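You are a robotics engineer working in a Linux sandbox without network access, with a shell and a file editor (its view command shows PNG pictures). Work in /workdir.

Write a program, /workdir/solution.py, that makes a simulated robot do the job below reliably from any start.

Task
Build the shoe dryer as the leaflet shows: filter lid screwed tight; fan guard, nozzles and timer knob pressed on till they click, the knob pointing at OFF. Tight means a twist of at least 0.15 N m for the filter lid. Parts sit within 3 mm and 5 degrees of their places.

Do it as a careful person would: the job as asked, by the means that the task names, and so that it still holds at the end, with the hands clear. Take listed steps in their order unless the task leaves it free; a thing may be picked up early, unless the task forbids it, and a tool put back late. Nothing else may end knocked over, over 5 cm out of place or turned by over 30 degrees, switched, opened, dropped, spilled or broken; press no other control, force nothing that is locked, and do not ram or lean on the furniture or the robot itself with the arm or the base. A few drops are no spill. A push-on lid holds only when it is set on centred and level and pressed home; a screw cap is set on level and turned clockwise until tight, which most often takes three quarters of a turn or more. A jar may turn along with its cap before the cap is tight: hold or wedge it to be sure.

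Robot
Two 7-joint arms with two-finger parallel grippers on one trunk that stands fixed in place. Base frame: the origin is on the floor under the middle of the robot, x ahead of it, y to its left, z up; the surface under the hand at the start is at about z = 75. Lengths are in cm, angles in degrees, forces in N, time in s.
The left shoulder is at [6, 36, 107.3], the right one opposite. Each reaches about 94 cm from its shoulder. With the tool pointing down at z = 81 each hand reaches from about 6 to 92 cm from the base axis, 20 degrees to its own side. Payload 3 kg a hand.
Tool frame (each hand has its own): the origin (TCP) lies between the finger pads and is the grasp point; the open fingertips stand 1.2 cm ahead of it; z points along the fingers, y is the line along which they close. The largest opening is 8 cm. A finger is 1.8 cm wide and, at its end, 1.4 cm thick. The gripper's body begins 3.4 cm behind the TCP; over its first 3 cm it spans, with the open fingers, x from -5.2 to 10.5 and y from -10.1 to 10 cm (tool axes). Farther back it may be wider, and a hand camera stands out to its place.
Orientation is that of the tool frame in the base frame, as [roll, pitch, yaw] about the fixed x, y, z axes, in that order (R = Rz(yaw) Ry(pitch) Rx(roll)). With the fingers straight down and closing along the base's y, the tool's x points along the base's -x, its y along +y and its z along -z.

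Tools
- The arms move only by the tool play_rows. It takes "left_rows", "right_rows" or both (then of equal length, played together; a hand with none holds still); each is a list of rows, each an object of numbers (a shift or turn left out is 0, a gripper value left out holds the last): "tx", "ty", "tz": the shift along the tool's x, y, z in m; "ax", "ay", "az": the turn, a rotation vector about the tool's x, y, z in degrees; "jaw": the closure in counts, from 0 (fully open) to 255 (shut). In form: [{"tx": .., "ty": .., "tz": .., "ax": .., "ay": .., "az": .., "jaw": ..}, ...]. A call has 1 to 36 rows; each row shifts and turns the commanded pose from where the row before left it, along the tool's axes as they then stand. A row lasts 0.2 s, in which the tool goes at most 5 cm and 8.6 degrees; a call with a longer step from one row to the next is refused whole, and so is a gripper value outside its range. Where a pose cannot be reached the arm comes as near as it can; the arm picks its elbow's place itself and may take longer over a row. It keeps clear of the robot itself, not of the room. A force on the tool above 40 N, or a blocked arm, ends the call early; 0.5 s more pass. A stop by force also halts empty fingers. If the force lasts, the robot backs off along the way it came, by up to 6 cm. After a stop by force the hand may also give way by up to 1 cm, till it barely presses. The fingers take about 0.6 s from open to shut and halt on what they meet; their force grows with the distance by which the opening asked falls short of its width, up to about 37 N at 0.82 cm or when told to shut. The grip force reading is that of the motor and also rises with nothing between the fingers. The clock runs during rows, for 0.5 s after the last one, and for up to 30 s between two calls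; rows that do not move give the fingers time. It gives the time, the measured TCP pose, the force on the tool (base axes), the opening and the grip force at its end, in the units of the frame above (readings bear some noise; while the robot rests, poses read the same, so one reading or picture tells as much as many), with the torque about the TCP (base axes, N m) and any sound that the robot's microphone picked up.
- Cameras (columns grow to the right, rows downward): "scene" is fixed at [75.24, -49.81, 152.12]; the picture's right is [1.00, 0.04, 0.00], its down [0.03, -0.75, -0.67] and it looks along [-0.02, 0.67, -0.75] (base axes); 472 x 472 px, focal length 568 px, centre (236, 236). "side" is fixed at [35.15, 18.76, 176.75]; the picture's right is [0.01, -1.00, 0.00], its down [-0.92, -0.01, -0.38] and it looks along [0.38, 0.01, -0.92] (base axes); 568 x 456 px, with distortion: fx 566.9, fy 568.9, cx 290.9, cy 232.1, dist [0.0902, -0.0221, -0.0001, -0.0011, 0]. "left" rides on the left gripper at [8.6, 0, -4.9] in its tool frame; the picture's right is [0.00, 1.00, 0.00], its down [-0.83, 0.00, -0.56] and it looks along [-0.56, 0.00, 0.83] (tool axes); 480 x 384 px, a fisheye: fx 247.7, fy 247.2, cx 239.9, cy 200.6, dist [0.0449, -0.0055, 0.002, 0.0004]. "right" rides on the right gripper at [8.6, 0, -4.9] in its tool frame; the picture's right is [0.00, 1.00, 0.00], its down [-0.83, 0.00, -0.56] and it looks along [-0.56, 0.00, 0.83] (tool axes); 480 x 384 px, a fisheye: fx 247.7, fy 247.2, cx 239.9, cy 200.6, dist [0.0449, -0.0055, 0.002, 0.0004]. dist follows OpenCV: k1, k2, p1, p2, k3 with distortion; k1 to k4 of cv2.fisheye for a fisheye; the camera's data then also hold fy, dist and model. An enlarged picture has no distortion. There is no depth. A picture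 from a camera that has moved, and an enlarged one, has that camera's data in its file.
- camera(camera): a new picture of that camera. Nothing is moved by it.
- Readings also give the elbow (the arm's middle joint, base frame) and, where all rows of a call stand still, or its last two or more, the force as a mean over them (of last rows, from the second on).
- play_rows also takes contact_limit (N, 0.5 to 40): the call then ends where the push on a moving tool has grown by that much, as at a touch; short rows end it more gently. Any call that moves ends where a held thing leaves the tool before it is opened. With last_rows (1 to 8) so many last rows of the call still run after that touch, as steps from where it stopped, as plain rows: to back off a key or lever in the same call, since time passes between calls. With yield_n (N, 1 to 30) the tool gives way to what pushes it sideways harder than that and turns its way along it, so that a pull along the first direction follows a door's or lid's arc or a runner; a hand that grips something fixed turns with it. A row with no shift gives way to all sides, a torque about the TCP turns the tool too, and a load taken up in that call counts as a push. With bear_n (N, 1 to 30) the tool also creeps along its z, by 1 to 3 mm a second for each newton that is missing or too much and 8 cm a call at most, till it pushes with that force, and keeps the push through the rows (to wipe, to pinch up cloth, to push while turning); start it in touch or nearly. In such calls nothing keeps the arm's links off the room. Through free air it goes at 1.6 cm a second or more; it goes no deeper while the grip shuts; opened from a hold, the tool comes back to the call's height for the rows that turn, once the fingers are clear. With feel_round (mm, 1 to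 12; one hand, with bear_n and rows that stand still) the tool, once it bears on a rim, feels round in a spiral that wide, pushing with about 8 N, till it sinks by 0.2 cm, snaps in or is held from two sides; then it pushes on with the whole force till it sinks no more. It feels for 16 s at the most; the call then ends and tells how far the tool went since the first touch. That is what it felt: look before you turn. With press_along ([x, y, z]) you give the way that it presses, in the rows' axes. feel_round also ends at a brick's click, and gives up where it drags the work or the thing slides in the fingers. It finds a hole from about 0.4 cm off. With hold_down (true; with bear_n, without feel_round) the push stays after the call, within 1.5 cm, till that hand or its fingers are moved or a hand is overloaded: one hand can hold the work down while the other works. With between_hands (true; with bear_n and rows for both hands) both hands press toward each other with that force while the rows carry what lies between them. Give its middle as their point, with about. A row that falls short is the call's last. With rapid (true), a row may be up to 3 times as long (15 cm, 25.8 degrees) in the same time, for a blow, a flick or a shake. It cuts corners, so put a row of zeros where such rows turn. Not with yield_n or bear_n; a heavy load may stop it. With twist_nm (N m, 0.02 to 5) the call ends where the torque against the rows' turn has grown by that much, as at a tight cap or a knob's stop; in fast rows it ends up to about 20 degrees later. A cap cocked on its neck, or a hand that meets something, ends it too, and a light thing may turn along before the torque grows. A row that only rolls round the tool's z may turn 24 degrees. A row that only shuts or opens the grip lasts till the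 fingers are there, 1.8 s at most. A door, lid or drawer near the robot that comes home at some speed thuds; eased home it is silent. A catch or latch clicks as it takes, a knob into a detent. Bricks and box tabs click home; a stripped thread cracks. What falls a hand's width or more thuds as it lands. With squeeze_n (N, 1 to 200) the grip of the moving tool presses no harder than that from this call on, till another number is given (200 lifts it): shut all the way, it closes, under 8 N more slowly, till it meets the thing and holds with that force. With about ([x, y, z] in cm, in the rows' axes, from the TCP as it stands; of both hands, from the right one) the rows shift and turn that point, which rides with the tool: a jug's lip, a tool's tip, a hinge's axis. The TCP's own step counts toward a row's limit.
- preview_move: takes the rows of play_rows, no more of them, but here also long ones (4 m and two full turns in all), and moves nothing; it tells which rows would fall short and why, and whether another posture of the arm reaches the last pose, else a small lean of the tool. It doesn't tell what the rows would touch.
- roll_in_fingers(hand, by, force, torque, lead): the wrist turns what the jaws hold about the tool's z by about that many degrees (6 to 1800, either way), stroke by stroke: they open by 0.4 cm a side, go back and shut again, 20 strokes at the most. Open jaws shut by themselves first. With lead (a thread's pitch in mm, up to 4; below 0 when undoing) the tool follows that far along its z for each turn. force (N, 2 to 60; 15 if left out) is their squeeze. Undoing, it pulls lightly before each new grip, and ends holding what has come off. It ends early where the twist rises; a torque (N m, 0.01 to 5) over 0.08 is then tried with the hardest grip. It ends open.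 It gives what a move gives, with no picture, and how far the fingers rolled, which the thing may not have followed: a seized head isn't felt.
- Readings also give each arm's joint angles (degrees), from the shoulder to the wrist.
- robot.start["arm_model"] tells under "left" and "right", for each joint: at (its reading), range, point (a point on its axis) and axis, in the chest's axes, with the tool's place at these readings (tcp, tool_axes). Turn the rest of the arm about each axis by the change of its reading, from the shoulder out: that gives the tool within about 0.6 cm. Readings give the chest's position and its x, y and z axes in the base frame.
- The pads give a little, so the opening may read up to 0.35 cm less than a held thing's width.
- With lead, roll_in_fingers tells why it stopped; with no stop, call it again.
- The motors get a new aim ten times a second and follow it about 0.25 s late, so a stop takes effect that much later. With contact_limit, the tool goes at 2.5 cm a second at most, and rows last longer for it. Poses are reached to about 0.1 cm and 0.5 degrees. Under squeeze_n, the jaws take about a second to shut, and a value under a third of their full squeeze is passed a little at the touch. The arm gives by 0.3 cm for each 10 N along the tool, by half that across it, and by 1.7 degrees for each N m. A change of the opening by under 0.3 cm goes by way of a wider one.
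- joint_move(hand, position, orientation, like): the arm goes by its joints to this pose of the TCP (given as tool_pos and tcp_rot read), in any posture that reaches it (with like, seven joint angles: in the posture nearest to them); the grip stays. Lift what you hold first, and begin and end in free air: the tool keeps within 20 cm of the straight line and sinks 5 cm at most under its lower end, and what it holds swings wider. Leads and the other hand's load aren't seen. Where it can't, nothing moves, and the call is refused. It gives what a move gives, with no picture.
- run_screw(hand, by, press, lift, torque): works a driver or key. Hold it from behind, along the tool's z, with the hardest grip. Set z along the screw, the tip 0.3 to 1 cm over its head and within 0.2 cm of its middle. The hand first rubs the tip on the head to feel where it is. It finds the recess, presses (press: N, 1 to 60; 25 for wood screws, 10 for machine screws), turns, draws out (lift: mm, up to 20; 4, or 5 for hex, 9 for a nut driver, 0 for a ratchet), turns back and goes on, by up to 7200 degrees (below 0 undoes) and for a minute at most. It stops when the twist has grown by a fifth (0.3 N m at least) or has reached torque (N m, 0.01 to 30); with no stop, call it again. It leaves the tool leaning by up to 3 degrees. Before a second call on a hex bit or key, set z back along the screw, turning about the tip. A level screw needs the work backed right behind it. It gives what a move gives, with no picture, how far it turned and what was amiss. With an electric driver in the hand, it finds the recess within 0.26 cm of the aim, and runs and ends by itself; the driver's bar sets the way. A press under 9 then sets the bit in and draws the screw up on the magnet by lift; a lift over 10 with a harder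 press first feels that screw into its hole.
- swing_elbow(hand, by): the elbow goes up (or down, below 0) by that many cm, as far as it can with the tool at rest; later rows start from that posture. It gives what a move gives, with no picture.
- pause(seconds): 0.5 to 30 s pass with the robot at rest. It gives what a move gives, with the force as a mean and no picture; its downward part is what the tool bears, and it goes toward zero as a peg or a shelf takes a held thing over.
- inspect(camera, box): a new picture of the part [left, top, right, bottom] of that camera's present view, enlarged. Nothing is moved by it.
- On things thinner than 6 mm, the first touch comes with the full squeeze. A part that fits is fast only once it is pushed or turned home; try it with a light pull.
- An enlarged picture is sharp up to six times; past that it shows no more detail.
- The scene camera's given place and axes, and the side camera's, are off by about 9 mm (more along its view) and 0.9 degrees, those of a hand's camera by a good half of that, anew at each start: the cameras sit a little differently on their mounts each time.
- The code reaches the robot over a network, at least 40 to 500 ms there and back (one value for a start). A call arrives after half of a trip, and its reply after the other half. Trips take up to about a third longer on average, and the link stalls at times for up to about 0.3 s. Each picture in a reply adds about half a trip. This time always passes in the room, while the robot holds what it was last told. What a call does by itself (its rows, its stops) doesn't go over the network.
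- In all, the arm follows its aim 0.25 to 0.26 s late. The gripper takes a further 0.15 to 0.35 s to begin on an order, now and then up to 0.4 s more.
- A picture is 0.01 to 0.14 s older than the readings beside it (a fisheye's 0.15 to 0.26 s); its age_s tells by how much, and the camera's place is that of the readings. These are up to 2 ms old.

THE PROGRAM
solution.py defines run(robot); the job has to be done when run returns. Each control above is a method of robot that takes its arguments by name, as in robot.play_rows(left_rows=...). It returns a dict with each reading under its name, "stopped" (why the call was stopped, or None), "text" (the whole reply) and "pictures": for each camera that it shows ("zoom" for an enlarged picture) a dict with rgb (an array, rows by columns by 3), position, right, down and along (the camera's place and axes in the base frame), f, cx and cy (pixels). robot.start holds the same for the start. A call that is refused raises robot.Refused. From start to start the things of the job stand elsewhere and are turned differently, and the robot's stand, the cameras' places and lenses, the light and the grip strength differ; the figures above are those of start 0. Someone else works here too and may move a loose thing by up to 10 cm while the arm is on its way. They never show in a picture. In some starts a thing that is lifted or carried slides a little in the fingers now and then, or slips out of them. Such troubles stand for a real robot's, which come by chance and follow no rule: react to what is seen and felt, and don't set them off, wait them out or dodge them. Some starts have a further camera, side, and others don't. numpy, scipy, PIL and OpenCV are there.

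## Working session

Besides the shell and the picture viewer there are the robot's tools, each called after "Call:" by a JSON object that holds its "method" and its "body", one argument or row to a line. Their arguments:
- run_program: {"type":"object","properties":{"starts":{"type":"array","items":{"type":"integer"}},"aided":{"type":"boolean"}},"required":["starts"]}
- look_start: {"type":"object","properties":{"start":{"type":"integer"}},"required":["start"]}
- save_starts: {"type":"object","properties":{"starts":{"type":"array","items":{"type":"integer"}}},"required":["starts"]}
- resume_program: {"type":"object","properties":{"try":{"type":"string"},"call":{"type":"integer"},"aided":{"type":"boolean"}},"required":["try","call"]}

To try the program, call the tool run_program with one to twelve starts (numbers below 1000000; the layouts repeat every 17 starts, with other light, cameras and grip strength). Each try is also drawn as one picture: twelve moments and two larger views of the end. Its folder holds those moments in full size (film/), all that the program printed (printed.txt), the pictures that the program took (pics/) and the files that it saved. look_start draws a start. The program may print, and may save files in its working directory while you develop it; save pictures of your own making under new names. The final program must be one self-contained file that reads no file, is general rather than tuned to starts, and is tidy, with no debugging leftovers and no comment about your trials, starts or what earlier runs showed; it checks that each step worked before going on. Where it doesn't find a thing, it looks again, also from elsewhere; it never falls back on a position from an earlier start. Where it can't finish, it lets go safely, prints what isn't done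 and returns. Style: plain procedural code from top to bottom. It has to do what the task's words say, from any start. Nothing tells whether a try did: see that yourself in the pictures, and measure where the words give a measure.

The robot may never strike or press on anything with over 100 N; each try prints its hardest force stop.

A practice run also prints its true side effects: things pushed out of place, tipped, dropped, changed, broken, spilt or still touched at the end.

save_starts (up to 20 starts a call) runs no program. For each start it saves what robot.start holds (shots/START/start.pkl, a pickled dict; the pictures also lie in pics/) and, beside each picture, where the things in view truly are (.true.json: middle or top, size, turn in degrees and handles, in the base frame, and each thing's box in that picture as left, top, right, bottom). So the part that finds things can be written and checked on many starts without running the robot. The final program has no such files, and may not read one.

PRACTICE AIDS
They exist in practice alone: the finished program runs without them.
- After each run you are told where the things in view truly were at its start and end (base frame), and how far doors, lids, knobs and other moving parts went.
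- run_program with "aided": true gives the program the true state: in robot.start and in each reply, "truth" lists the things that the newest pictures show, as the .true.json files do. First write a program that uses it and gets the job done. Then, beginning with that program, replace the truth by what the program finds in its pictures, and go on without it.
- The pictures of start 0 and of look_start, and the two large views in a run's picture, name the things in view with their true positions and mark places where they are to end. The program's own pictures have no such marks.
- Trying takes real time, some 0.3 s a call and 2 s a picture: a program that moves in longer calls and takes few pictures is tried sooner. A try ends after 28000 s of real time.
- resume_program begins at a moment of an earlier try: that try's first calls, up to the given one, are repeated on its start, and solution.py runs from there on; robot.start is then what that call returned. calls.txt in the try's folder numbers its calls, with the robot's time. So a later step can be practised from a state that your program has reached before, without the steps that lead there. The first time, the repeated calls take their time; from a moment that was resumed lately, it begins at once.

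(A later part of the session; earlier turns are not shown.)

Call:
{"method": "run_program", "body": {
  "starts": [1705,3406,5107,6808,8509,10210,11911,13612,15313,17014,18715,20416]
}}

```text
start 1705: the program ran to its end; ended at 934 s after 468 calls; force stops 0; side effects: none; picture: runs/021_start1705/film.png
truly, at the start (base frame, cm): dryer base middle [77.6, 23.7, 80.0], turned -89.0 degrees; air tube middle [85.1, 51.9, 83.0], turned -92.0 degrees; drip collar middle [77.7, 56.7, 76.3], turned -92.0 degrees; air tube middle [77.8, -7.6, 83.0], turned -88.0 degrees; drip collar middle [70.1, -3.3, 76.3], turned -88.0 degrees; air tube middle [85.3, 58.1, 83.0], turned -92.0 degrees; drip collar middle [77.5, 47.5, 76.3], turned -92.0 degrees; air tube middle [78.0, -13.7, 83.0], turned -88.0 degrees; drip collar middle [70.4, -12.5, 76.3], turned -88.0 degrees; fan wheel middle [62.6, 47.9, 76.2], turned -92.0 degrees; air filter middle [55.2, -3.9, 77.0], turned -88.0 degrees; nozzle middle [69.7, 56.9, 78.2], turned -92.0 degrees; nozzle middle [62.1, -3.6, 78.2], turned -88.0 degrees; nozzle middle [69.5, 47.7, 78.2], turned -92.0 degrees; nozzle middle [62.5, -12.8, 78.2], turned -88.0 degrees; fan guard middle [62.8, 57.1, 76.9], turned -92.0 degrees
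truly, at the end (base frame, cm): dryer base middle [77.5, 23.7, 80.0], turned -89.0 degrees; air tube middle [83.5, 11.5, 88.1], turned -133.0 degrees; drip collar middle [71.6, 35.7, 83.9], turned 22.0 degrees; air tube middle [83.2, 36.0, 88.1], turned -40.0 degrees; drip collar middle [83.5, 11.6, 83.9], turned -141.0 degrees; air tube middle [71.6, 35.8, 88.1], turned 167.0 degrees; drip collar middle [71.9, 11.3, 83.9], turned -121.0 degrees; air tube middle [71.9, 11.3, 88.1], turned -82.0 degrees; drip collar middle [83.2, 35.9, 83.9], turned -88.0 degrees; fan wheel middle [82.7, 23.8, 82.0], turned -104.0 degrees; air filter middle [72.6, 27.6, 82.4], turned -76.0 degrees; nozzle middle [71.5, 35.8, 96.9], turned -175.0 degrees; nozzle middle [83.2, 36.0, 96.9], turned -40.0 degrees; nozzle middle [71.9, 11.3, 96.9], turned -170.0 degrees; nozzle middle [83.5, 11.5, 96.9], turned -52.0 degrees; fan guard middle [82.7, 23.7, 82.0], turned -158.0 degrees
The shoe dryer is built.

start 3406: the program ran to its end; ended at 912 s after 572 calls; force stops 0; side effects: none; picture: runs/021_start3406/film.png
truly, at the start (base frame, cm): dryer base middle [74.1, 20.4, 80.0], turned -103.0 degrees; air tube middle [83.9, 50.9, 83.0], turned -87.0 degrees; drip collar middle [76.1, 55.0, 76.3], turned -87.0 degrees; air tube middle [85.6, -10.9, 83.0], turned -95.0 degrees; drip collar middle [78.5, -5.7, 76.3], turned -95.0 degrees; air tube middle [83.5, 57.1, 83.0], turned -87.0 degrees; drip collar middle [76.7, 45.9, 76.3], turned -87.0 degrees; air tube middle [85.0, -17.1, 83.0], turned -95.0 degrees; drip collar middle [77.7, -14.9, 76.3], turned -95.0 degrees; fan wheel middle [61.8, 45.0, 76.2], turned -87.0 degrees; air filter middle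 [63.7, -4.4, 77.0], turned -95.0 degrees; nozzle middle [68.1, 54.6, 78.2], turned -87.0 degrees; nozzle middle [70.5, -5.0, 78.2], turned -95.0 degrees; nozzle middle [68.7, 45.4, 78.2], turned -87.0 degrees; nozzle middle [69.7, -14.1, 78.2], turned -95.0 degrees; fan guard middle [61.3, 54.2, 76.9], turned -87.0 degrees
truly, at the end (base frame, cm): dryer base middle [74.0, 20.4, 80.0], turned -103.0 degrees; air tube middle [76.9, 7.3, 88.1], turned -159.0 degrees; drip collar middle [77.0, 7.2, 83.9], turned -87.0 degrees; air tube middle [71.1, 33.6, 88.1], turned 66.0 degrees; drip collar middle [71.1, 33.6, 83.9], turned 132.0 degrees; air tube middle [82.5, 31.0, 88.1], turned -153.0 degrees; drip collar middle [82.5, 31.0, 83.9], turned -8.0 degrees; air tube middle [65.6, 9.9, 88.1], turned -90.0 degrees; drip collar middle [65.6, 9.8, 83.9], turned 137.0 degrees; fan wheel middle [79.1, 19.3, 82.0], turned -117.0 degrees; air filter middle [70.1, 25.4, 82.4], turned 6.0 degrees; nozzle middle [82.4, 31.0, 96.9], turned -159.0 degrees; nozzle middle [76.9, 7.3, 96.9], turned -65.0 degrees; nozzle middle [65.6, 9.9, 96.9], turned -111.0 degrees; nozzle middle [71.1, 33.6, 96.9], turned -77.0 degrees; fan guard middle [79.1, 19.3, 82.0], turned -81.0 degrees
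The shoe dryer is built.

start 5107: the program ran to its end; ended at 1088 s after 645 calls; force stops 0; side effects: none; picture: runs/021_start5107/film.png
truly, at the start (base frame, cm): dryer base middle [71.8, 21.8, 80.0], turned -86.0 degrees; air tube middle [82.9, 50.6, 83.0], turned -92.0 degrees; drip collar middle [75.5, 55.5, 76.3], turned -92.0 degrees; air tube middle [80.1, -8.6, 83.0], turned -88.0 degrees; drip collar middle [72.5, -4.3, 76.3], turned -88.0 degrees; air tube middle [83.1, 56.8, 83.0], turned -92.0 degrees; drip collar middle [75.2, 46.3, 76.3], turned -92.0 degrees; air tube middle [80.4, -14.8, 83.0], turned -88.0 degrees; drip collar middle [72.8, -13.5, 76.3], turned -88.0 degrees; fan wheel middle [60.3, 46.8, 76.2], turned -92.0 degrees; air filter middle [57.6, -4.9, 77.0], turned -88.0 degrees; nozzle middle [67.5, 55.8, 78.2], turned -92.0 degrees; nozzle middle [64.5, -4.6, 78.2], turned -88.0 degrees; nozzle middle [67.2, 46.6, 78.2], turned -92.0 degrees; nozzle middle [64.8, -13.8, 78.2], turned -88.0 degrees; fan guard middle [60.6, 56.0, 76.9], turned -92.0 degrees
truly, at the end (base frame, cm): dryer base middle [71.8, 21.8, 80.0], turned -86.0 degrees; air tube middle [78.5, 10.1, 88.1], turned -140.0 degrees; drip collar middle [67.0, 9.2, 83.9], turned -112.0 degrees; air tube middle [76.7, 34.4, 88.1], turned -88.0 degrees; drip collar middle [78.6, 10.2, 83.9], turned -82.0 degrees; air tube middle [65.1, 33.6, 88.1], turned -171.0 degrees; drip collar middle [65.1, 33.6, 83.9], turned 179.0 degrees; air tube middle [67.0, 9.2, 88.1], turned -71.0 degrees; drip collar middle [76.7, 34.4, 83.9], turned 68.0 degrees; fan wheel middle [77.0, 22.3, 82.0], turned -171.0 degrees; air filter middle [66.5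, 25.4, 82.4], turned -106.0 degrees; nozzle middle [66.9, 9.2, 96.9], turned 172.0 degrees; nozzle middle [78.5, 10.1, 96.9], turned -57.0 degrees; nozzle middle [65.1, 33.6, 96.9], turned -165.0 degrees; nozzle middle [76.6, 34.4, 96.9], turned -52.0 degrees; fan guard middle [77.0, 22.2, 82.0], turned -176.0 degrees
Trying again, as the collar was missed by the fingers.
The shoe dryer is built.

start 6808: the program ran to its end; ended at 1250 s after 711 calls; force stops 0; side effects: none; picture: runs/021_start6808/film.png
truly, at the start (base frame, cm): dryer base middle [77.5, 21.4, 80.0], turned -90.0 degrees; air tube middle [83.9, 48.6, 83.0], turned -89.0 degrees; drip collar middle [76.3, 53.2, 76.3], turned -89.0 degrees; air tube middle [87.2, -10.5, 83.0], turned -89.0 degrees; drip collar middle [79.6, -6.1, 76.3], turned -89.0 degrees; air tube middle [83.8, 54.8, 83.0], turned -89.0 degrees; drip collar middle [76.5, 44.0, 76.3], turned -89.0 degrees; air tube middle [87.3, -16.7, 83.0], turned -89.0 degrees; drip collar middle [79.8, -15.3, 76.3], turned -89.0 degrees; fan wheel middle [61.6, 43.8, 76.2], turned -89.0 degrees; air filter middle [64.7, -6.4, 77.0], turned -89.0 degrees; nozzle middle [68.3, 53.1, 78.2], turned -89.0 degrees; nozzle middle [71.6, -6.2, 78.2], turned -89.0 degrees; nozzle middle [68.5, 43.9, 78.2], turned -89.0 degrees; nozzle middle [71.8, -15.4, 78.2], turned -89.0 degrees; fan guard middle [61.4, 53.0, 76.9], turned -89.0 degrees
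truly, at the end (base frame, cm): dryer base middle [77.5, 21.4, 80.0], turned -90.0 degrees; air tube middle [83.4, 9.2, 88.1], turned -137.0 degrees; drip collar middle [83.3, 9.2, 83.9], turned 97.0 degrees; air tube middle [71.8, 9.1, 88.1], turned -155.0 degrees; drip collar middle [71.7, 9.2, 83.9], turned -82.0 degrees; air tube middle [71.6, 33.6, 88.1], turned -144.0 degrees; drip collar middle [83.2, 33.6, 83.9], turned -11.0 degrees; air tube middle [83.2, 33.6, 88.1], turned 102.0 degrees; drip collar middle [71.6, 33.6, 83.9], turned -161.0 degrees; fan wheel middle [82.7, 21.4, 82.0], turned -102.0 degrees; air filter middle [72.5, 25.3, 82.4], turned -77.0 degrees; nozzle middle [83.2, 33.6, 96.9], turned -156.0 degrees; nozzle middle [83.3, 9.2, 96.9], turned -52.0 degrees; nozzle middle [71.7, 9.2, 96.9], turned -143.0 degrees; nozzle middle [71.6, 33.6, 96.9], turned -71.0 degrees; fan guard middle [82.7, 21.4, 82.0], turned -113.0 degrees
Trying again, as the guard is not where it should be.
The shoe dryer is built.

start 8509: the program ran to its end; ended at 1042 s after 627 calls; force stops 0; side effects: none; picture: runs/021_start8509/film.png
truly, at the start (base frame, cm): dryer base middle [74.7, 22.5, 80.0], turned -86.0 degrees; air tube middle [87.7, 52.2, 83.0], turned -88.0 degrees; drip collar middle [80.1, 56.6, 76.3], turned -88.0 degrees; air tube middle [81.2, -10.1, 83.0], turned -95.0 degrees; drip collar middle [74.1, -4.8, 76.3], turned -95.0 degrees; air tube middle [87.5, 58.4, 83.0], turned -88.0 degrees; drip collar middle [80.3, 47.4, 76.3], turned -88.0 degrees; air tube middle [80.6, -16.2, 83.0], turned -95.0 degrees; drip collar middle [73.3, -13.9, 76.3], turned -95.0 degrees; fan wheel middle [65.5, 47.0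, 76.2], turned -88.0 degrees; air filter middle [59.3, -3.4, 77.0], turned -95.0 degrees; nozzle middle [72.1, 56.4, 78.2], turned -88.0 degrees; nozzle middle [66.2, -4.0, 78.2], turned -95.0 degrees; nozzle middle [72.4, 47.2, 78.2], turned -88.0 degrees; nozzle middle [65.3, -13.2, 78.2], turned -95.0 degrees; fan guard middle [65.2, 56.2, 76.9], turned -88.0 degrees
truly, at the end (base frame, cm): dryer base middle [74.7, 22.5, 80.0], turned -86.0 degrees; air tube middle [79.6, 35.1, 88.1], turned -130.0 degrees; drip collar middle [79.6, 35.2, 83.9], turned 127.0 degrees; air tube middle [81.4, 10.8, 88.1], turned -162.0 degrees; drip collar middle [81.3, 10.8, 83.9], turned -107.0 degrees; air tube middle [68.0, 34.3, 88.1], turned 93.0 degrees; drip collar middle [68.1, 34.3, 83.9], turned -172.0 degrees; air tube middle [69.8, 10.0, 88.1], turned -77.0 degrees; drip collar middle [69.8, 10.0, 83.9], turned 91.0 degrees; fan wheel middle [79.9, 22.9, 82.0], turned -173.0 degrees; air filter middle [69.5, 26.2, 82.4], turned -107.0 degrees; nozzle middle [69.7, 9.9, 96.9], turned -126.0 degrees; nozzle middle [79.6, 35.1, 96.9], turned -66.0 degrees; nozzle middle [68.0, 34.3, 96.9], turned -162.0 degrees; nozzle middle [81.3, 10.8, 96.9], turned -59.0 degrees; fan guard middle [79.9, 22.9, 82.0], turned -166.0 degrees
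Trying again, as the nozzle could not be reached.
The shoe dryer is built.

start 10210: the program ran to its end; ended at 973 s after 544 calls; force stops 0; side effects: none; picture: runs/021_start10210/film.png
truly, at the start (base frame, cm): dryer base middle [64.8, 24.7, 80.0], turned -90.0 degrees; air tube middle [81.0, 53.9, 83.0], turned -97.0 degrees; drip collar middle [74.1, 59.5, 76.3], turned -97.0 degrees; air tube middle [86.6, -2.5, 83.0], turned -90.0 degrees; drip collar middle [79.1, 2.1, 76.3], turned -90.0 degrees; air tube middle [81.8, 60.1, 83.0], turned -97.0 degrees; drip collar middle [73.0, 50.3, 76.3], turned -97.0 degrees; air tube middle [86.7, -8.7, 83.0], turned -90.0 degrees; drip collar middle [79.2, -7.1, 76.3], turned -90.0 degrees; fan wheel middle [58.2, 52.3, 76.2], turned -97.0 degrees; air filter middle [64.2, 2.0, 77.0], turned -90.0 degrees; nozzle middle [66.2, 60.5, 78.2], turned -97.0 degrees; nozzle middle [71.1, 2.0, 78.2], turned -90.0 degrees; nozzle middle [65.0, 51.4, 78.2], turned -97.0 degrees; nozzle middle [71.2, -7.2, 78.2], turned -90.0 degrees; fan guard middle [59.4, 61.4, 76.9], turned -97.0 degrees
truly, at the end (base frame, cm): dryer base middle [64.8, 24.7, 80.0], turned -90.0 degrees; air tube middle [70.6, 12.5, 88.1], turned -157.0 degrees; drip collar middle [70.6, 12.4, 83.9], turned -110.0 degrees; air tube middle [59.0, 36.8, 88.1], turned 78.0 degrees; drip collar middle [59.0, 36.8, 83.9], turned 18.0 degrees; air tube middle [70.6, 36.9, 88.1], turned -152.0 degrees; drip collar middle [70.6, 36.9, 83.9], turned 113.0 degrees; air tube middle [59.0, 12.5, 88.1], turned -35.0 degrees; drip collar middle [59.0, 12.4, 83.9], turned 114.0 degrees; fan wheel middle [70.0, 24.7, 82.0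], turned -157.0 degrees; air filter middle [59.8, 28.6, 82.4], turned -65.0 degrees; nozzle middle [70.5, 36.9, 96.9], turned -169.0 degrees; nozzle middle [70.6, 12.5, 96.9], turned -77.0 degrees; nozzle middle [58.9, 36.9, 96.9], turned -134.0 degrees; nozzle middle [59.0, 12.4, 96.9], turned -72.0 degrees; fan guard middle [70.0, 24.7, 82.0], turned 112.0 degrees
The shoe dryer is built.

start 11911: the program ran to its end; ended at 1026 s after 615 calls; force stops 0; side effects: none; picture: runs/021_start11911/film.png
truly, at the start (base frame, cm): dryer base middle [78.8, 22.6, 80.0], turned -92.0 degrees; air tube middle [86.9, 51.7, 83.0], turned -93.0 degrees; drip collar middle [79.6, 56.7, 76.3], turned -93.0 degrees; air tube middle [83.2, -9.5, 83.0], turned -90.0 degrees; drip collar middle [75.7, -4.9, 76.3], turned -90.0 degrees; air tube middle [87.1, 57.9, 83.0], turned -93.0 degrees; drip collar middle [79.2, 47.5, 76.3], turned -93.0 degrees; air tube middle [83.2, -15.7, 83.0], turned -90.0 degrees; drip collar middle [75.7, -14.1, 76.3], turned -90.0 degrees; fan wheel middle [64.3, 48.1, 76.2], turned -93.0 degrees; air filter middle [60.8, -4.8, 77.0], turned -90.0 degrees; nozzle middle [71.6, 57.0, 78.2], turned -93.0 degrees; nozzle middle [67.7, -4.9, 78.2], turned -90.0 degrees; nozzle middle [71.2, 47.8, 78.2], turned -93.0 degrees; nozzle middle [67.7, -14.1, 78.2], turned -90.0 degrees; fan guard middle [64.7, 57.3, 76.9], turned -93.0 degrees
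truly, at the end (base frame, cm): dryer base middle [78.8, 22.6, 80.0], turned -92.0 degrees; air tube middle [84.2, 10.3, 88.1], turned -135.0 degrees; drip collar middle [73.3, 35.0, 83.9], turned 20.0 degrees; air tube middle [73.3, 35.0, 88.1], turned -174.0 degrees; drip collar middle [84.2, 10.3, 83.9], turned -113.0 degrees; air tube middle [84.9, 34.6, 88.1], turned -164.0 degrees; drip collar middle [72.6, 10.6, 83.9], turned 28.0 degrees; air tube middle [72.6, 10.6, 88.1], turned -84.0 degrees; drip collar middle [84.9, 34.7, 83.9], turned -23.0 degrees; fan wheel middle [83.9, 22.4, 82.0], turned -98.0 degrees; air filter middle [73.9, 26.8, 82.4], turned -25.0 degrees; nozzle middle [73.3, 35.0, 96.9], turned -177.0 degrees; nozzle middle [84.9, 34.6, 96.9], turned -36.0 degrees; nozzle middle [72.6, 10.6, 96.9], turned -164.0 degrees; nozzle middle [84.2, 10.3, 96.9], turned -48.0 degrees; fan guard middle [83.9, 22.5, 82.0], turned -165.0 degrees
Trying again, as the filter could not be reached.
The shoe dryer is built.

start 13612: the program ran to its end; ended at 1127 s after 624 calls; force stops 0; side effects: none; picture: runs/021_start13612/film.png
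truly, at the start (base frame, cm): dryer base middle [77.1, 21.7, 80.0], turned -97.0 degrees; air tube middle [88.1, 51.0, 83.0], turned -95.0 degrees; drip collar middle [81.0, 56.3, 76.3], turned -95.0 degrees; air tube middle [82.3, -11.3, 83.0], turned -92.0 degrees; drip collar middle [75.0, -6.4, 76.3], turned -92.0 degrees; air tube middle [88.6, 57.2, 83.0], turned -95.0 degrees; drip collar middle [80.2, 47.1, 76.3], turned -95.0 degrees; air tube middle [82.0, -17.5, 83.0], turned -92.0 degrees; drip collar middle [74.6, -15.6, 76.3], turned -92.0 degrees; fan wheel middle [65.4, 48.4, 76.2], turned -95.0 degrees; air filter middle [60.1, -5.7, 77.0], turned -92.0 degrees; nozzle middle [73.0, 56.9, 78.2], turned -95.0 degrees; nozzle middle [67.0, -6.0, 78.2], turned -92.0 degrees; nozzle middle [72.2, 47.8, 78.2], turned -95.0 degrees; nozzle middle [66.6, -15.2, 78.2], turned -92.0 degrees; fan guard middle [66.1, 57.5, 76.9], turned -95.0 degrees
truly, at the end (base frame, cm): dryer base middle [77.0, 21.7, 80.0], turned -97.0 degrees; air tube middle [84.3, 33.2, 88.1], turned -127.0 degrees; drip collar middle [72.7, 34.6, 83.9], turned 19.0 degrees; air tube middle [81.3, 9.0, 88.1], turned -164.0 degrees; drip collar middle [81.4, 8.9, 83.9], turned -148.0 degrees; air tube middle [72.7, 34.5, 88.1], turned -5.0 degrees; drip collar middle [84.3, 33.1, 83.9], turned -113.0 degrees; air tube middle [69.8, 10.4, 88.1], turned -62.0 degrees; drip collar middle [69.8, 10.3, 83.9], turned 99.0 degrees; fan wheel middle [82.2, 21.1, 82.0], turned -107.0 degrees; air filter middle [72.6, 26.4, 82.4], turned -75.0 degrees; nozzle middle [72.7, 34.5, 96.9], turned -178.0 degrees; nozzle middle [84.3, 33.2, 96.9], turned -93.0 degrees; nozzle middle [69.8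, 10.3, 96.9], turned -161.0 degrees; nozzle middle [81.3, 8.9, 96.9], turned -68.0 degrees; fan guard middle [82.2, 21.1, 82.0], turned 133.0 degrees
Trying again, as the base seems to have moved.
The shoe dryer is built.

start 15313: the program ran to its end; ended at 979 s after 536 calls; force stops 0; side effects: none; picture: runs/021_start15313/film.png
truly, at the start (base frame, cm): dryer base middle [69.9, 23.1, 80.0], turned -93.0 degrees; air tube middle [80.3, 52.4, 83.0], turned -92.0 degrees; drip collar middle [73.0, 57.3, 76.3], turned -92.0 degrees; air tube middle [80.4, -5.4, 83.0], turned -85.0 degrees; drip collar middle [72.5, -1.5, 76.3], turned -85.0 degrees; air tube middle [80.5, 58.6, 83.0], turned -92.0 degrees; drip collar middle [72.6, 48.1, 76.3], turned -92.0 degrees; air tube middle [81.0, -11.6, 83.0], turned -85.0 degrees; drip collar middle [73.4, -10.7, 76.3], turned -85.0 degrees; fan wheel middle [57.7, 48.8, 76.2], turned -92.0 degrees; air filter middle [57.7, -2.9, 77.0], turned -85.0 degrees; nozzle middle [65.0, 57.7, 78.2], turned -92.0 degrees; nozzle middle [64.5, -2.3, 78.2], turned -85.0 degrees; nozzle middle [64.6, 48.5, 78.2], turned -92.0 degrees; nozzle middle [65.4, -11.4, 78.2], turned -85.0 degrees; fan guard middle [58.1, 57.9, 76.9], turned -92.0 degrees
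truly, at the end (base frame, cm): dryer base middle [69.9, 23.1, 80.0], turned -93.0 degrees; air tube middle [75.1, 10.7, 88.1], turned -159.0 degrees; drip collar middle [64.7, 35.6, 83.9], turned 10.0 degrees; air tube middle [76.3, 35.0, 88.1], turned -91.0 degrees; drip collar middle [75.1, 10.7, 83.9], turned 113.0 degrees; air tube middle [64.7, 35.6, 88.1], turned -178.0 degrees; drip collar middle [63.5, 11.2, 83.9], turned 105.0 degrees; air tube middle [63.5, 11.2, 88.1], turned -61.0 degrees; drip collar middle [76.3, 35.0, 83.9], turned -171.0 degrees; fan wheel middle [75.1, 22.9, 82.0], turned -116.0 degrees; air filter middle [65.1, 27.4, 82.4], turned -121.0 degrees; nozzle middle [64.7, 35.6, 96.9], turned -3.0 degrees; nozzle middle [75.1, 10.7, 96.9], turned -72.0 degrees; nozzle middle [76.3, 35.0, 96.9], turned -140.0 degrees; nozzle middle [63.5, 11.2, 96.9], turned -55.0 degrees; fan guard middle [75.1, 22.9, 82.0], turned -177.0 degrees
The shoe dryer is built.

start 17014: the program ran to its end; ended at 947 s after 541 calls; force stops 0; side effects: none; picture: runs/021_start17014/film.png
truly, at the start (base frame, cm): dryer base middle [76.3, 21.5, 80.0], turned -101.0 degrees; air tube middle [83.3, 50.1, 83.0], turned -91.0 degrees; drip collar middle [75.9, 54.8, 76.3], turned -91.0 degrees; air tube middle [83.8, -10.3, 83.0], turned -93.0 degrees; drip collar middle [76.5, -5.3, 76.3], turned -93.0 degrees; air tube middle [83.5, 56.3, 83.0], turned -91.0 degrees; drip collar middle [75.7, 45.6, 76.3], turned -91.0 degrees; air tube middle [83.5, -16.5, 83.0], turned -93.0 degrees; drip collar middle [76.1, -14.5, 76.3], turned -93.0 degrees; fan wheel middle [60.8, 45.9, 76.2], turned -91.0 degrees; air filter middle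 [61.6, -4.7, 77.0], turned -93.0 degrees; nozzle middle [67.9, 55.0, 78.2], turned -91.0 degrees; nozzle middle [68.5, -5.0, 78.2], turned -93.0 degrees; nozzle middle [67.7, 45.8, 78.2], turned -91.0 degrees; nozzle middle [68.1, -14.2, 78.2], turned -93.0 degrees; fan guard middle [61.0, 55.1, 76.9], turned -91.0 degrees
truly, at the end (base frame, cm): dryer base middle [76.3, 21.5, 80.0], turned -101.0 degrees; air tube middle [79.6, 8.4, 88.1], turned -157.0 degrees; drip collar middle [79.7, 8.4, 83.9], turned -115.0 degrees; air tube middle [72.9, 34.6, 88.1], turned -171.0 degrees; drip collar middle [84.3, 32.3, 83.9], turned -105.0 degrees; air tube middle [84.3, 32.3, 88.1], turned -164.0 degrees; drip collar middle [72.9, 34.5, 83.9], turned 179.0 degrees; air tube middle [68.2, 10.6, 88.1], turned -99.0 degrees; drip collar middle [68.2, 10.6, 83.9], turned 152.0 degrees; fan wheel middle [81.4, 20.5, 82.0], turned -122.0 degrees; air filter middle [72.2, 26.3, 82.4], turned -74.0 degrees; nozzle middle [68.2, 10.6, 96.9], turned 179.0 degrees; nozzle middle [79.6, 8.4, 96.9], turned -69.0 degrees; nozzle middle [72.9, 34.5, 96.9], turned -103.0 degrees; nozzle middle [84.3, 32.4, 96.9], turned -77.0 degrees; fan guard middle [81.4, 20.5, 82.0], turned -169.0 degrees
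The shoe dryer is built.

start 18715: the program ran to its end; ended at 1052 s after 580 calls; force stops 0; side effects: none; picture: runs/021_start18715/film.png
truly, at the start (base frame, cm): dryer base middle [74.3, 22.1, 80.0], turned -79.0 degrees; air tube middle [85.5, 53.2, 83.0], turned -87.0 degrees; drip collar middle [77.8, 57.4, 76.3], turned -87.0 degrees; air tube middle [81.9, -7.1, 83.0], turned -86.0 degrees; drip collar middle [74.2, -3.0, 76.3], turned -86.0 degrees; air tube middle [85.2, 59.4, 83.0], turned -87.0 degrees; drip collar middle [78.2, 48.2, 76.3], turned -87.0 degrees; air tube middle [82.4, -13.3, 83.0], turned -86.0 degrees; drip collar middle [74.8, -12.1, 76.3], turned -86.0 degrees; fan wheel middle [63.3, 47.6, 76.2], turned -87.0 degrees; air filter middle [59.3, -3.9, 77.0], turned -86.0 degrees; nozzle middle [69.8, 57.1, 78.2], turned -87.0 degrees; nozzle middle [66.2, -3.5, 78.2], turned -86.0 degrees; nozzle middle [70.2, 47.9, 78.2], turned -87.0 degrees; nozzle middle [66.8, -12.7, 78.2], turned -86.0 degrees; fan guard middle [62.9, 56.8, 76.9], turned -87.0 degrees
truly, at the end (base frame, cm): dryer base middle [74.3, 22.1, 80.0], turned -79.0 degrees; air tube middle [82.4, 11.2, 88.1], turned -148.0 degrees; drip collar middle [66.2, 32.9, 83.9], turned 20.0 degrees; air tube middle [77.6, 35.2, 88.1], turned -69.0 degrees; drip collar middle [70.9, 8.9, 83.9], turned 39.0 degrees; air tube middle [66.2, 32.9, 88.1], turned 99.0 degrees; drip collar middle [77.6, 35.2, 83.9], turned -63.0 degrees; air tube middle [71.0, 8.9, 88.1], turned -80.0 degrees; drip collar middle [82.3, 11.3, 83.9], turned -93.0 degrees; fan wheel middle [79.4, 23.0, 82.0], turned -153.0 degrees; air filter middle [68.6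, 25.1, 82.4], turned -92.0 degrees; nozzle middle [70.9, 9.0, 96.9], turned -145.0 degrees; nozzle middle [77.5, 35.2, 96.9], turned -56.0 degrees; nozzle middle [66.2, 32.9, 96.9], turned -160.0 degrees; nozzle middle [82.4, 11.2, 96.9], turned -50.0 degrees; fan guard middle [79.4, 23.1, 82.0], turned -166.0 degrees
Trying again, as the nozzle is not where it should be.
The shoe dryer is built.

start 20416: the program ran to its end; ended at 852 s after 492 calls; force stops 0; side effects: none; picture: runs/021_start20416/film.png
truly, at the start (base frame, cm): dryer base middle [70.0, 22.4, 80.0], turned -96.0 degrees; air tube middle [84.5, 51.7, 83.0], turned -94.0 degrees; drip collar middle [77.3, 56.8, 76.3], turned -94.0 degrees; air tube middle [79.1, -10.3, 83.0], turned -95.0 degrees; drip collar middle [72.0, -5.1, 76.3], turned -95.0 degrees; air tube middle [84.9, 57.9, 83.0], turned -94.0 degrees; drip collar middle [76.7, 47.6, 76.3], turned -94.0 degrees; air tube middle [78.5, -16.5, 83.0], turned -95.0 degrees; drip collar middle [71.2, -14.2, 76.3], turned -95.0 degrees; fan wheel middle [61.8, 48.6, 76.2], turned -94.0 degrees; air filter middle [57.2, -3.7, 77.0], turned -95.0 degrees; nozzle middle [69.3, 57.3, 78.2], turned -94.0 degrees; nozzle middle [64.0, -4.3, 78.2], turned -95.0 degrees; nozzle middle [68.7, 48.2, 78.2], turned -94.0 degrees; nozzle middle [63.2, -13.5, 78.2], turned -95.0 degrees; fan guard middle [62.5, 57.8, 76.9], turned -94.0 degrees
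truly, at the end (base frame, cm): dryer base middle [70.0, 22.4, 80.0], turned -96.0 degrees; air tube middle [74.5, 9.7, 88.1], turned -154.0 degrees; drip collar middle [65.5, 35.2, 83.9], turned 20.0 degrees; air tube middle [65.5, 35.1, 88.1], turned 175.0 degrees; drip collar middle [74.5, 9.7, 83.9], turned 85.0 degrees; air tube middle [77.1, 33.9, 88.1], turned -166.0 degrees; drip collar middle [63.0, 10.9, 83.9], turned 87.0 degrees; air tube middle [63.0, 10.9, 88.1], turned -101.0 degrees; drip collar middle [77.1, 33.9, 83.9], turned 61.0 degrees; fan wheel middle [75.2, 21.9, 82.0], turned -155.0 degrees; air filter middle [65.5, 27.0, 82.4], turned -78.0 degrees; nozzle middle [62.9, 10.9, 96.9], turned 158.0 degrees; nozzle middle [74.5, 9.7, 96.9], turned -83.0 degrees; nozzle middle [65.5, 35.1, 96.9], turned -154.0 degrees; nozzle middle [77.0, 33.9, 96.9], turned -53.0 degrees; fan guard middle [75.2, 21.9, 82.0], turned -166.0 degrees
The shoe dryer is built.
```

```bash
cd /workdir; ls runs/021_start1705/pics | head -100 | tr '\n' ' '; echo; ls runs/021_start1705/film; head -c 600 runs/021_start1705/pics/$(ls runs/021_start1705/pics | grep json | tail -1); echo; grep -c . runs/021_start1705/calls.txt; grep -n roll runs/021_start*/calls.txt | cut -c1-120
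```

```text
000_left.json 000_left.png 000_right.json 000_right.png 000_scene.json 000_scene.png 000_side.json 000_side.png 007_left.json 007_left.png 012_left.json 012_left.png 017_left.json 017_left.png 022_left.json 022_left.png 032_right.json 032_right.png 037_right.json 037_right.png 042_right.json 042_right.png 054_left.json 054_left.png 067_left.json 067_left.png 077_left.json 077_left.png 083_left.json 083_left.png 095_left.json 095_left.png 105_left.json 105_left.png 111_left.json 111_left.png 122_left.json 122_left.png 135_left.json 135_left.png 141_left.json 141_left.png 152_left.json 152_left.png 167_left.json 167_left.png 173_left.json 173_left.png 174_zoom.json 174_zoom.png 184_left.json 184_left.png 185_zoom.json 185_zoom.png 199_left.json 199_left.png 200_zoom.json 200_zoom.png 205_left.json 205_left.png 216_left.json 216_left.png 227_left.json 227_left.png 231_left.json 231_left.png 242_left.json 242_left.png 255_left.json 255_left.png 263_right.json 263_right.png 273_right.json 273_right.png 285_right.json 285_right.png 294_left.json 294_left.png 305_left.json 305_left.png 313_left.json 313_left.png 319_left.json 319_left.png 328_left.json 328_left.png 340_left.json 340_left.png 345_left.json 345_left.png 356_left.json 356_left.png 364_left.json 364_left.png 369_left.json 369_left.png 380_left.json 380_left.png 387_left.json 387_left.png 
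00_0s.png
01_25s.png
02_78s.png
03_104s.png
04_133s.png
05_187s.png
06_234s.png
07_418s.png
08_517s.png
09_638s.png
10_875s.png
11_934s.png
{"position": [63.47, 38.42, 107.7], "right": [0.3066, 0.9519, -0.0006], "down": [0.7838, -0.2521, 0.5675], "along": [0.54, -0.1745, -0.8234], "f": 247.7, "cx": 239.9, "cy": 200.6, "fy": 247.2, "dist": [0.0449, -0.0055, 0.002, 0.0004], "model": "fisheye", "age_s": 0.224}
468
runs/021_start10210/calls.txt:136:136 292.8 s roll_in_fingers
runs/021_start11911/calls.txt:230:230 441.1 s roll_in_fingers
runs/021_start13612/calls.txt:166:166 356.1 s roll_in_fingers
runs/021_start15313/calls.txt:139:139 305.3 s roll_in_fingers
runs/021_start17014/calls.txt:167:167 340.1 s roll_in_fingers
runs/021_start1705/calls.txt:132:132 318.7 s roll_in_fingers
runs/021_start18715/calls.txt:139:139 307.3 s roll_in_fingers
runs/021_start20416/calls.txt:140:140 287.6 s roll_in_fingers
runs/021_start3406/calls.txt:137:137 272.0 s roll_in_fingers
runs/021_start5107/calls.txt:200:200 376.8 s roll_in_fingers
runs/021_start6808/calls.txt:235:235 473.8 s roll_in_fingers
runs/021_start8509/calls.txt:151:151 304.5 s roll_in_fingers
```

```bash
cd /workdir && ls runs | grep ^021 && ls runs/021_start1705 runs/021_start1705/film && ls runs/021_start1705/pics | tail -20 && wc solution.py
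```

```text
021_start10210
021_start11911
021_start13612
021_start15313
021_start17014
021_start1705
021_start18715
021_start20416
021_start3406
021_start5107
021_start6808
021_start8509
runs/021_start1705:
calls.txt
film
film.png
pics
printed.txt
solution.py

runs/021_start1705/film:
00_0s.png
01_25s.png
02_78s.png
03_104s.png
04_133s.png
05_187s.png
06_234s.png
07_418s.png
08_517s.png
09_638s.png
10_875s.png
11_934s.png
435_left.json
435_left.png
441_left.json
441_left.png
451_left.json
451_left.png
463_left.json
463_left.png
467_left.json
467_left.png
477_left.json
477_left.png
488_left.json
488_left.png
493_left.json
493_left.png
501_left.json
501_left.png
513_left.json
513_left.png
 1589 10516 79973 solution.py
```

```bash
cd /workdir && cmp solution.py runs/021_start1705/solution.py && echo same && python3 - <<'E'
import glob,os
from PIL import Image, ImageDraw
S=[1705,3406,5107,6808,8509,10210,11911,13612,15313,17014,18715,20416]
W=380
m=Image.new('RGB',(W*4,W*3));z=Image.new('RGB',(W*4,W*3))
for i,s in enumerate(S):
    d=f'runs/021_start{s}'
    f=sorted(glob.glob(d+'/film/11_*.png'))[-1]
    im=Image.open(f).convert('RGB'); print(s,im.size,end=' ')
    im.thumbnail((W,W)); ImageDraw.Draw(im).text((4,4),str(s),fill=(255,0,0))
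    m.paste(im,((i%4)*W,(i//4)*W))
    zs=sorted(glob.glob(d+'/pics/*_zoom.png'),key=lambda p:int(os.path.basename(p).split('_')[0]))
    print([os.path.basename(p) for p in zs])
    im=Image.open(zs[-1]).convert('RGB').resize((W,W)); ImageDraw.Draw(im).text((4,4),str(s),fill=(255,0,0))
    z.paste(im,((i%4)*W,(i//4)*W))
m.save('tmp/a.png');z.save('tmp/b.png')
E
for d in runs/021_*; do echo "== $d"; cat $d/printed.txt | head -12; done; grep -n "def main\|def run\|def check\|def final" solution.py
```

```text
same
1705 (640, 400) ['174_zoom.png', '185_zoom.png', '200_zoom.png']
3406 (640, 400) ['182_zoom.png', '195_zoom.png', '204_zoom.png', '217_zoom.png', '229_zoom.png', '240_zoom.png']
5107 (640, 400) ['273_zoom.png', '285_zoom.png', '296_zoom.png']
6808 (640, 400) ['336_zoom.png', '348_zoom.png', '356_zoom.png', '368_zoom.png', '379_zoom.png', '391_zoom.png']
8509 (640, 400) ['220_zoom.png', '230_zoom.png', '243_zoom.png']
10210 (640, 400) ['178_zoom.png', '190_zoom.png', '198_zoom.png', '213_zoom.png', '225_zoom.png', '238_zoom.png']
11911 (640, 400) ['283_zoom.png', '294_zoom.png', '303_zoom.png', '314_zoom.png', '324_zoom.png', '336_zoom.png']
13612 (640, 400) ['239_zoom.png', '250_zoom.png', '261_zoom.png']
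15313 (640, 400) ['208_zoom.png', '218_zoom.png', '231_zoom.png']
17014 (640, 400) ['216_zoom.png', '229_zoom.png', '237_zoom.png', '249_zoom.png', '260_zoom.png', '271_zoom.png']
18715 (640, 400) ['210_zoom.png', '221_zoom.png', '233_zoom.png']
20416 (640, 400) ['181_zoom.png', '194_zoom.png', '207_zoom.png', '218_zoom.png']
== runs/021_start10210
The shoe dryer is built.
== runs/021_start11911
Trying again, as the filter could not be reached.
The shoe dryer is built.
== runs/021_start13612
Trying again, as the base seems to have moved.
The shoe dryer is built.
== runs/021_start15313
The shoe dryer is built.
== runs/021_start17014
The shoe dryer is built.
== runs/021_start1705
The shoe dryer is built.
== runs/021_start18715
Trying again, as the nozzle is not where it should be.
The shoe dryer is built.
== runs/021_start20416
The shoe dryer is built.
== runs/021_start3406
The shoe dryer is built.
== runs/021_start5107
Trying again, as the collar was missed by the fingers.
The shoe dryer is built.
== runs/021_start6808
Trying again, as the guard is not where it should be.
The shoe dryer is built.
== runs/021_start8509
Trying again, as the nozzle could not be reached.
The shoe dryer is built.
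862:def check_grip(hand):
1297:def check_place(part, pic):
1333:def check_hold(pic):
1568:def run(robot):
```

View /workdir/tmp/a.png

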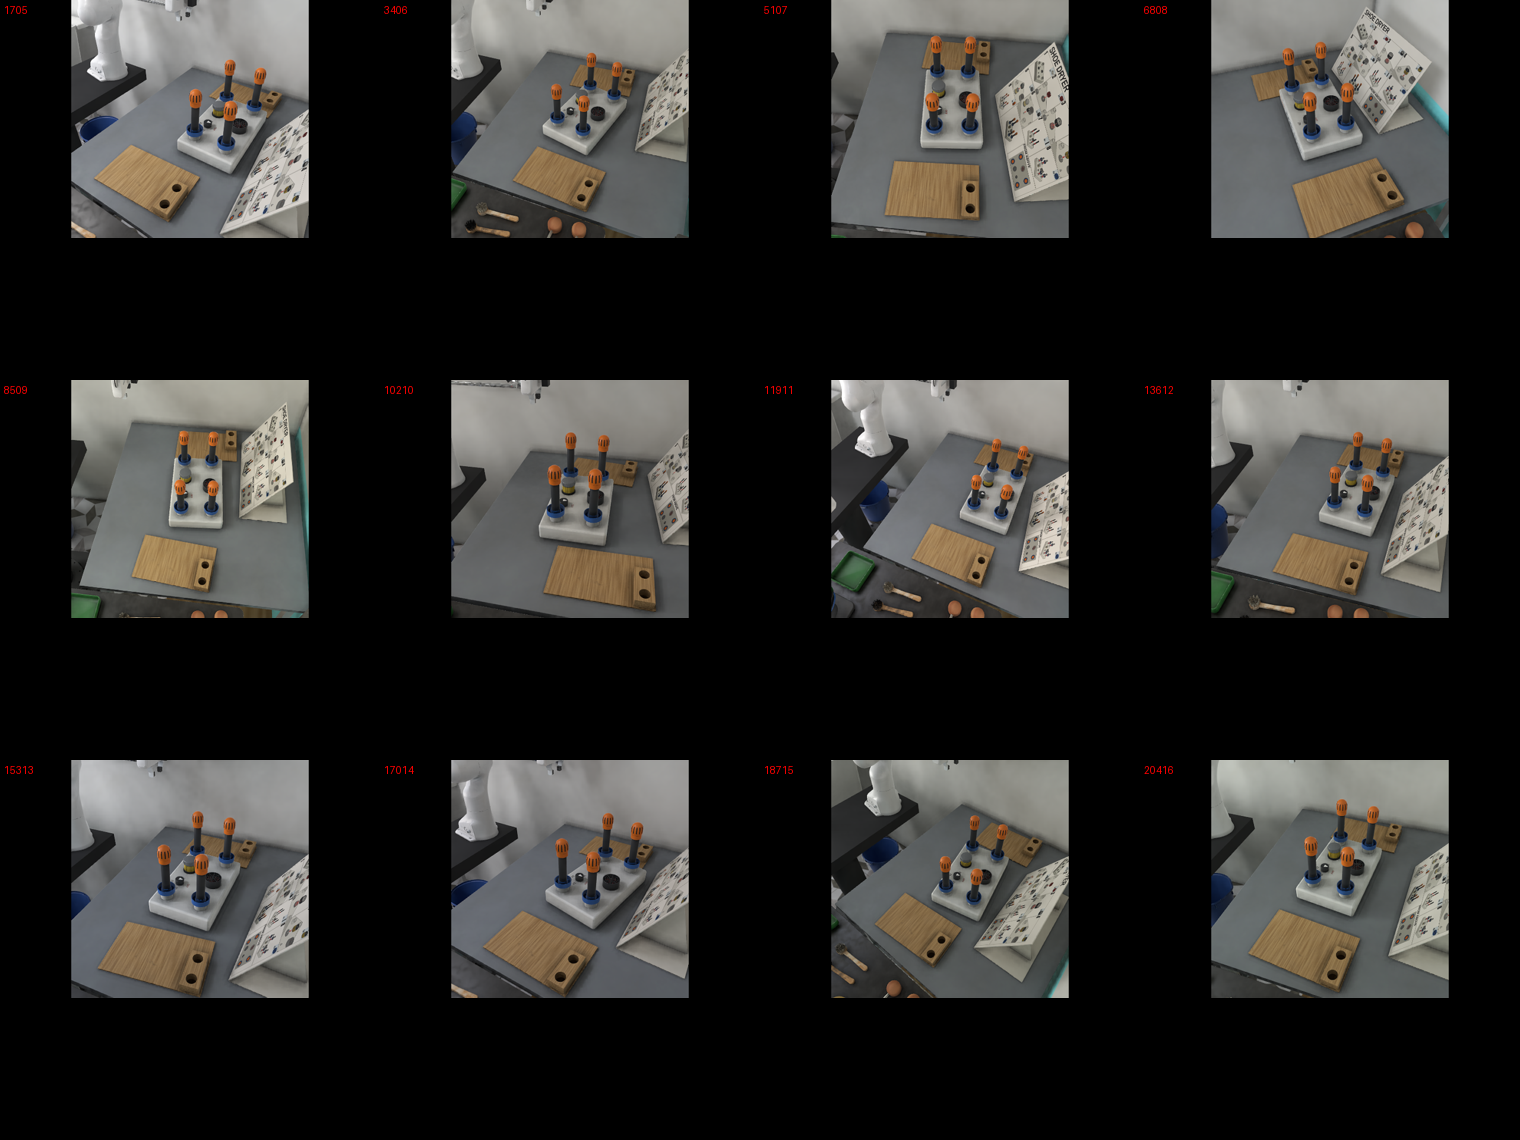

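View /workdir/tmp/b.png

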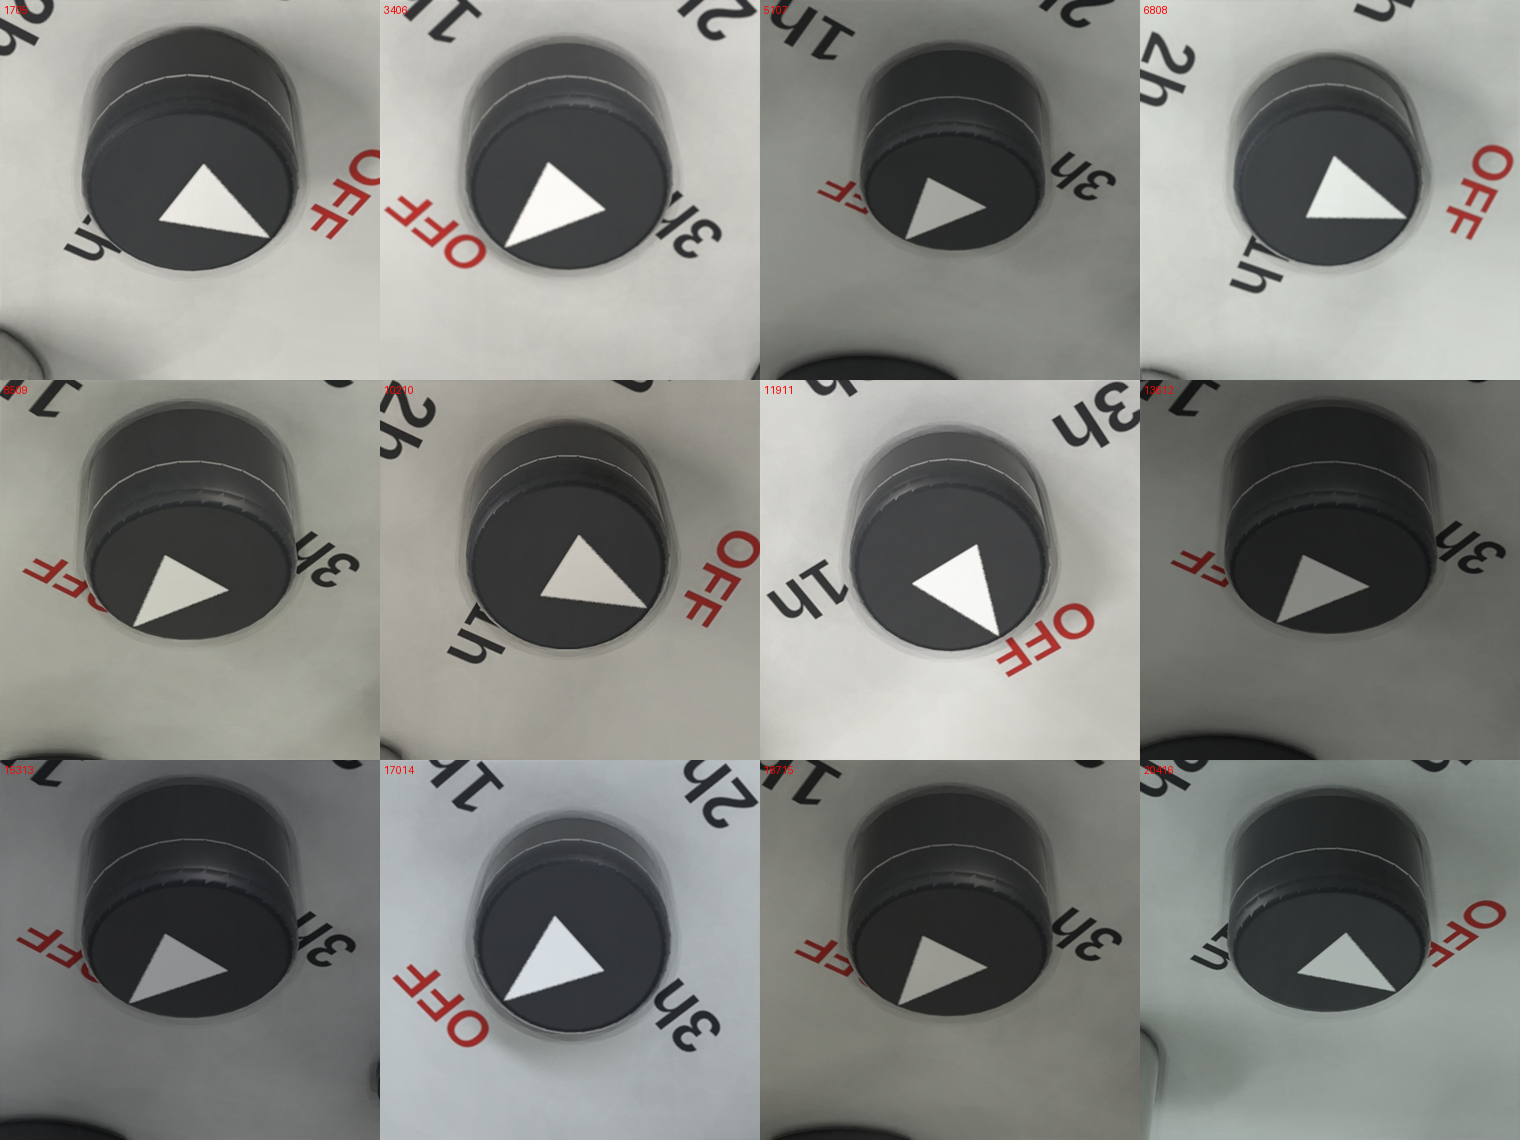

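```bash
cd /workdir && grep -n -i "roll_in\|twist" runs/021_start1705/calls.txt | cut -c1-260 | head -20; echo; grep -n -i "twist\|roll_in\|click" solution.py | cut -c1-200
```

```text
132:132 318.7 s roll_in_fingers

48:# seated, how far above that it first meets its mate, the push that seats it, whether it clicks,
50:JOINS = {kind: Record(places=places, seat=seat, entry=entry, push=push, clicks=clicks, grips=grips, shows=shows)
51:         for kind, places, seat, entry, push, clicks, grips, shows in [
541:    twist, bend = angle_between(bulge, side * np.cross(forearm, UP)), angle_between(forearm, finger)
544:    cost = ramp(reach[:, 0], 67, 71) ** 2 + ramp(twist, 30, 70) + ramp(bend, 30, 10) + ramp(abs(roll), 20, 200) / 2
549:    possible = ((reach[:, 0] < 70.8) & (twist < 70) & (bend > 10) & (roll > -195) & (roll < 107)
840:        S.clicked = heard.rfind("snap") > heard.rfind("pop")
918:        aside, twist = error - dot(error, away) * away, Rotation.from_matrix(axes @ frame.T).as_rotvec(degrees=True)
919:        if i > 1 and np.linalg.norm(aside) < tolerance and np.linalg.norm(twist) < 0.9:
922:        aim = turn(gain * twist) @ frame
1420:    """Pushes the held part down till it clicks or, if it has no catch, bears on its seat."""
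1427:        if S.clicked if join.clicks else above_seat(hand, goal) < 0.4 and S.reply[hand + "_contact_force"][2] > 2.5:
1433:    """Turns the lid till the twist rises. If that comes early, the lid is cocked and is undone."""
1436:        tight = "twist" in (act("roll_in_fingers", hand=hand, by=1800, force=20, torque=0.25, lead=1.25) or "")
1439:        act("roll_in_fingers", hand=hand, by=-1800, force=20, lead=-1.25)
1466:        if abs(off) < 2.5 and (S.clicked or not join.clicks):
1496:    stuck = S.held and S.engaged and (S.clicked or shift_by(hand, HOVER * UP, 12))
1515:    """A part that needs neither a click nor a turn may have dropped into its place by itself."""
1516:    if kind == "lid" or JOINS[kind].clicks:
1528:    S.base_checked, S.clicked, S.tried, S.studied = False, False, [], []
1570:    S.held, S.working, S.engaged, S.clicked, S.base_known = None, "right", False, False, True
```

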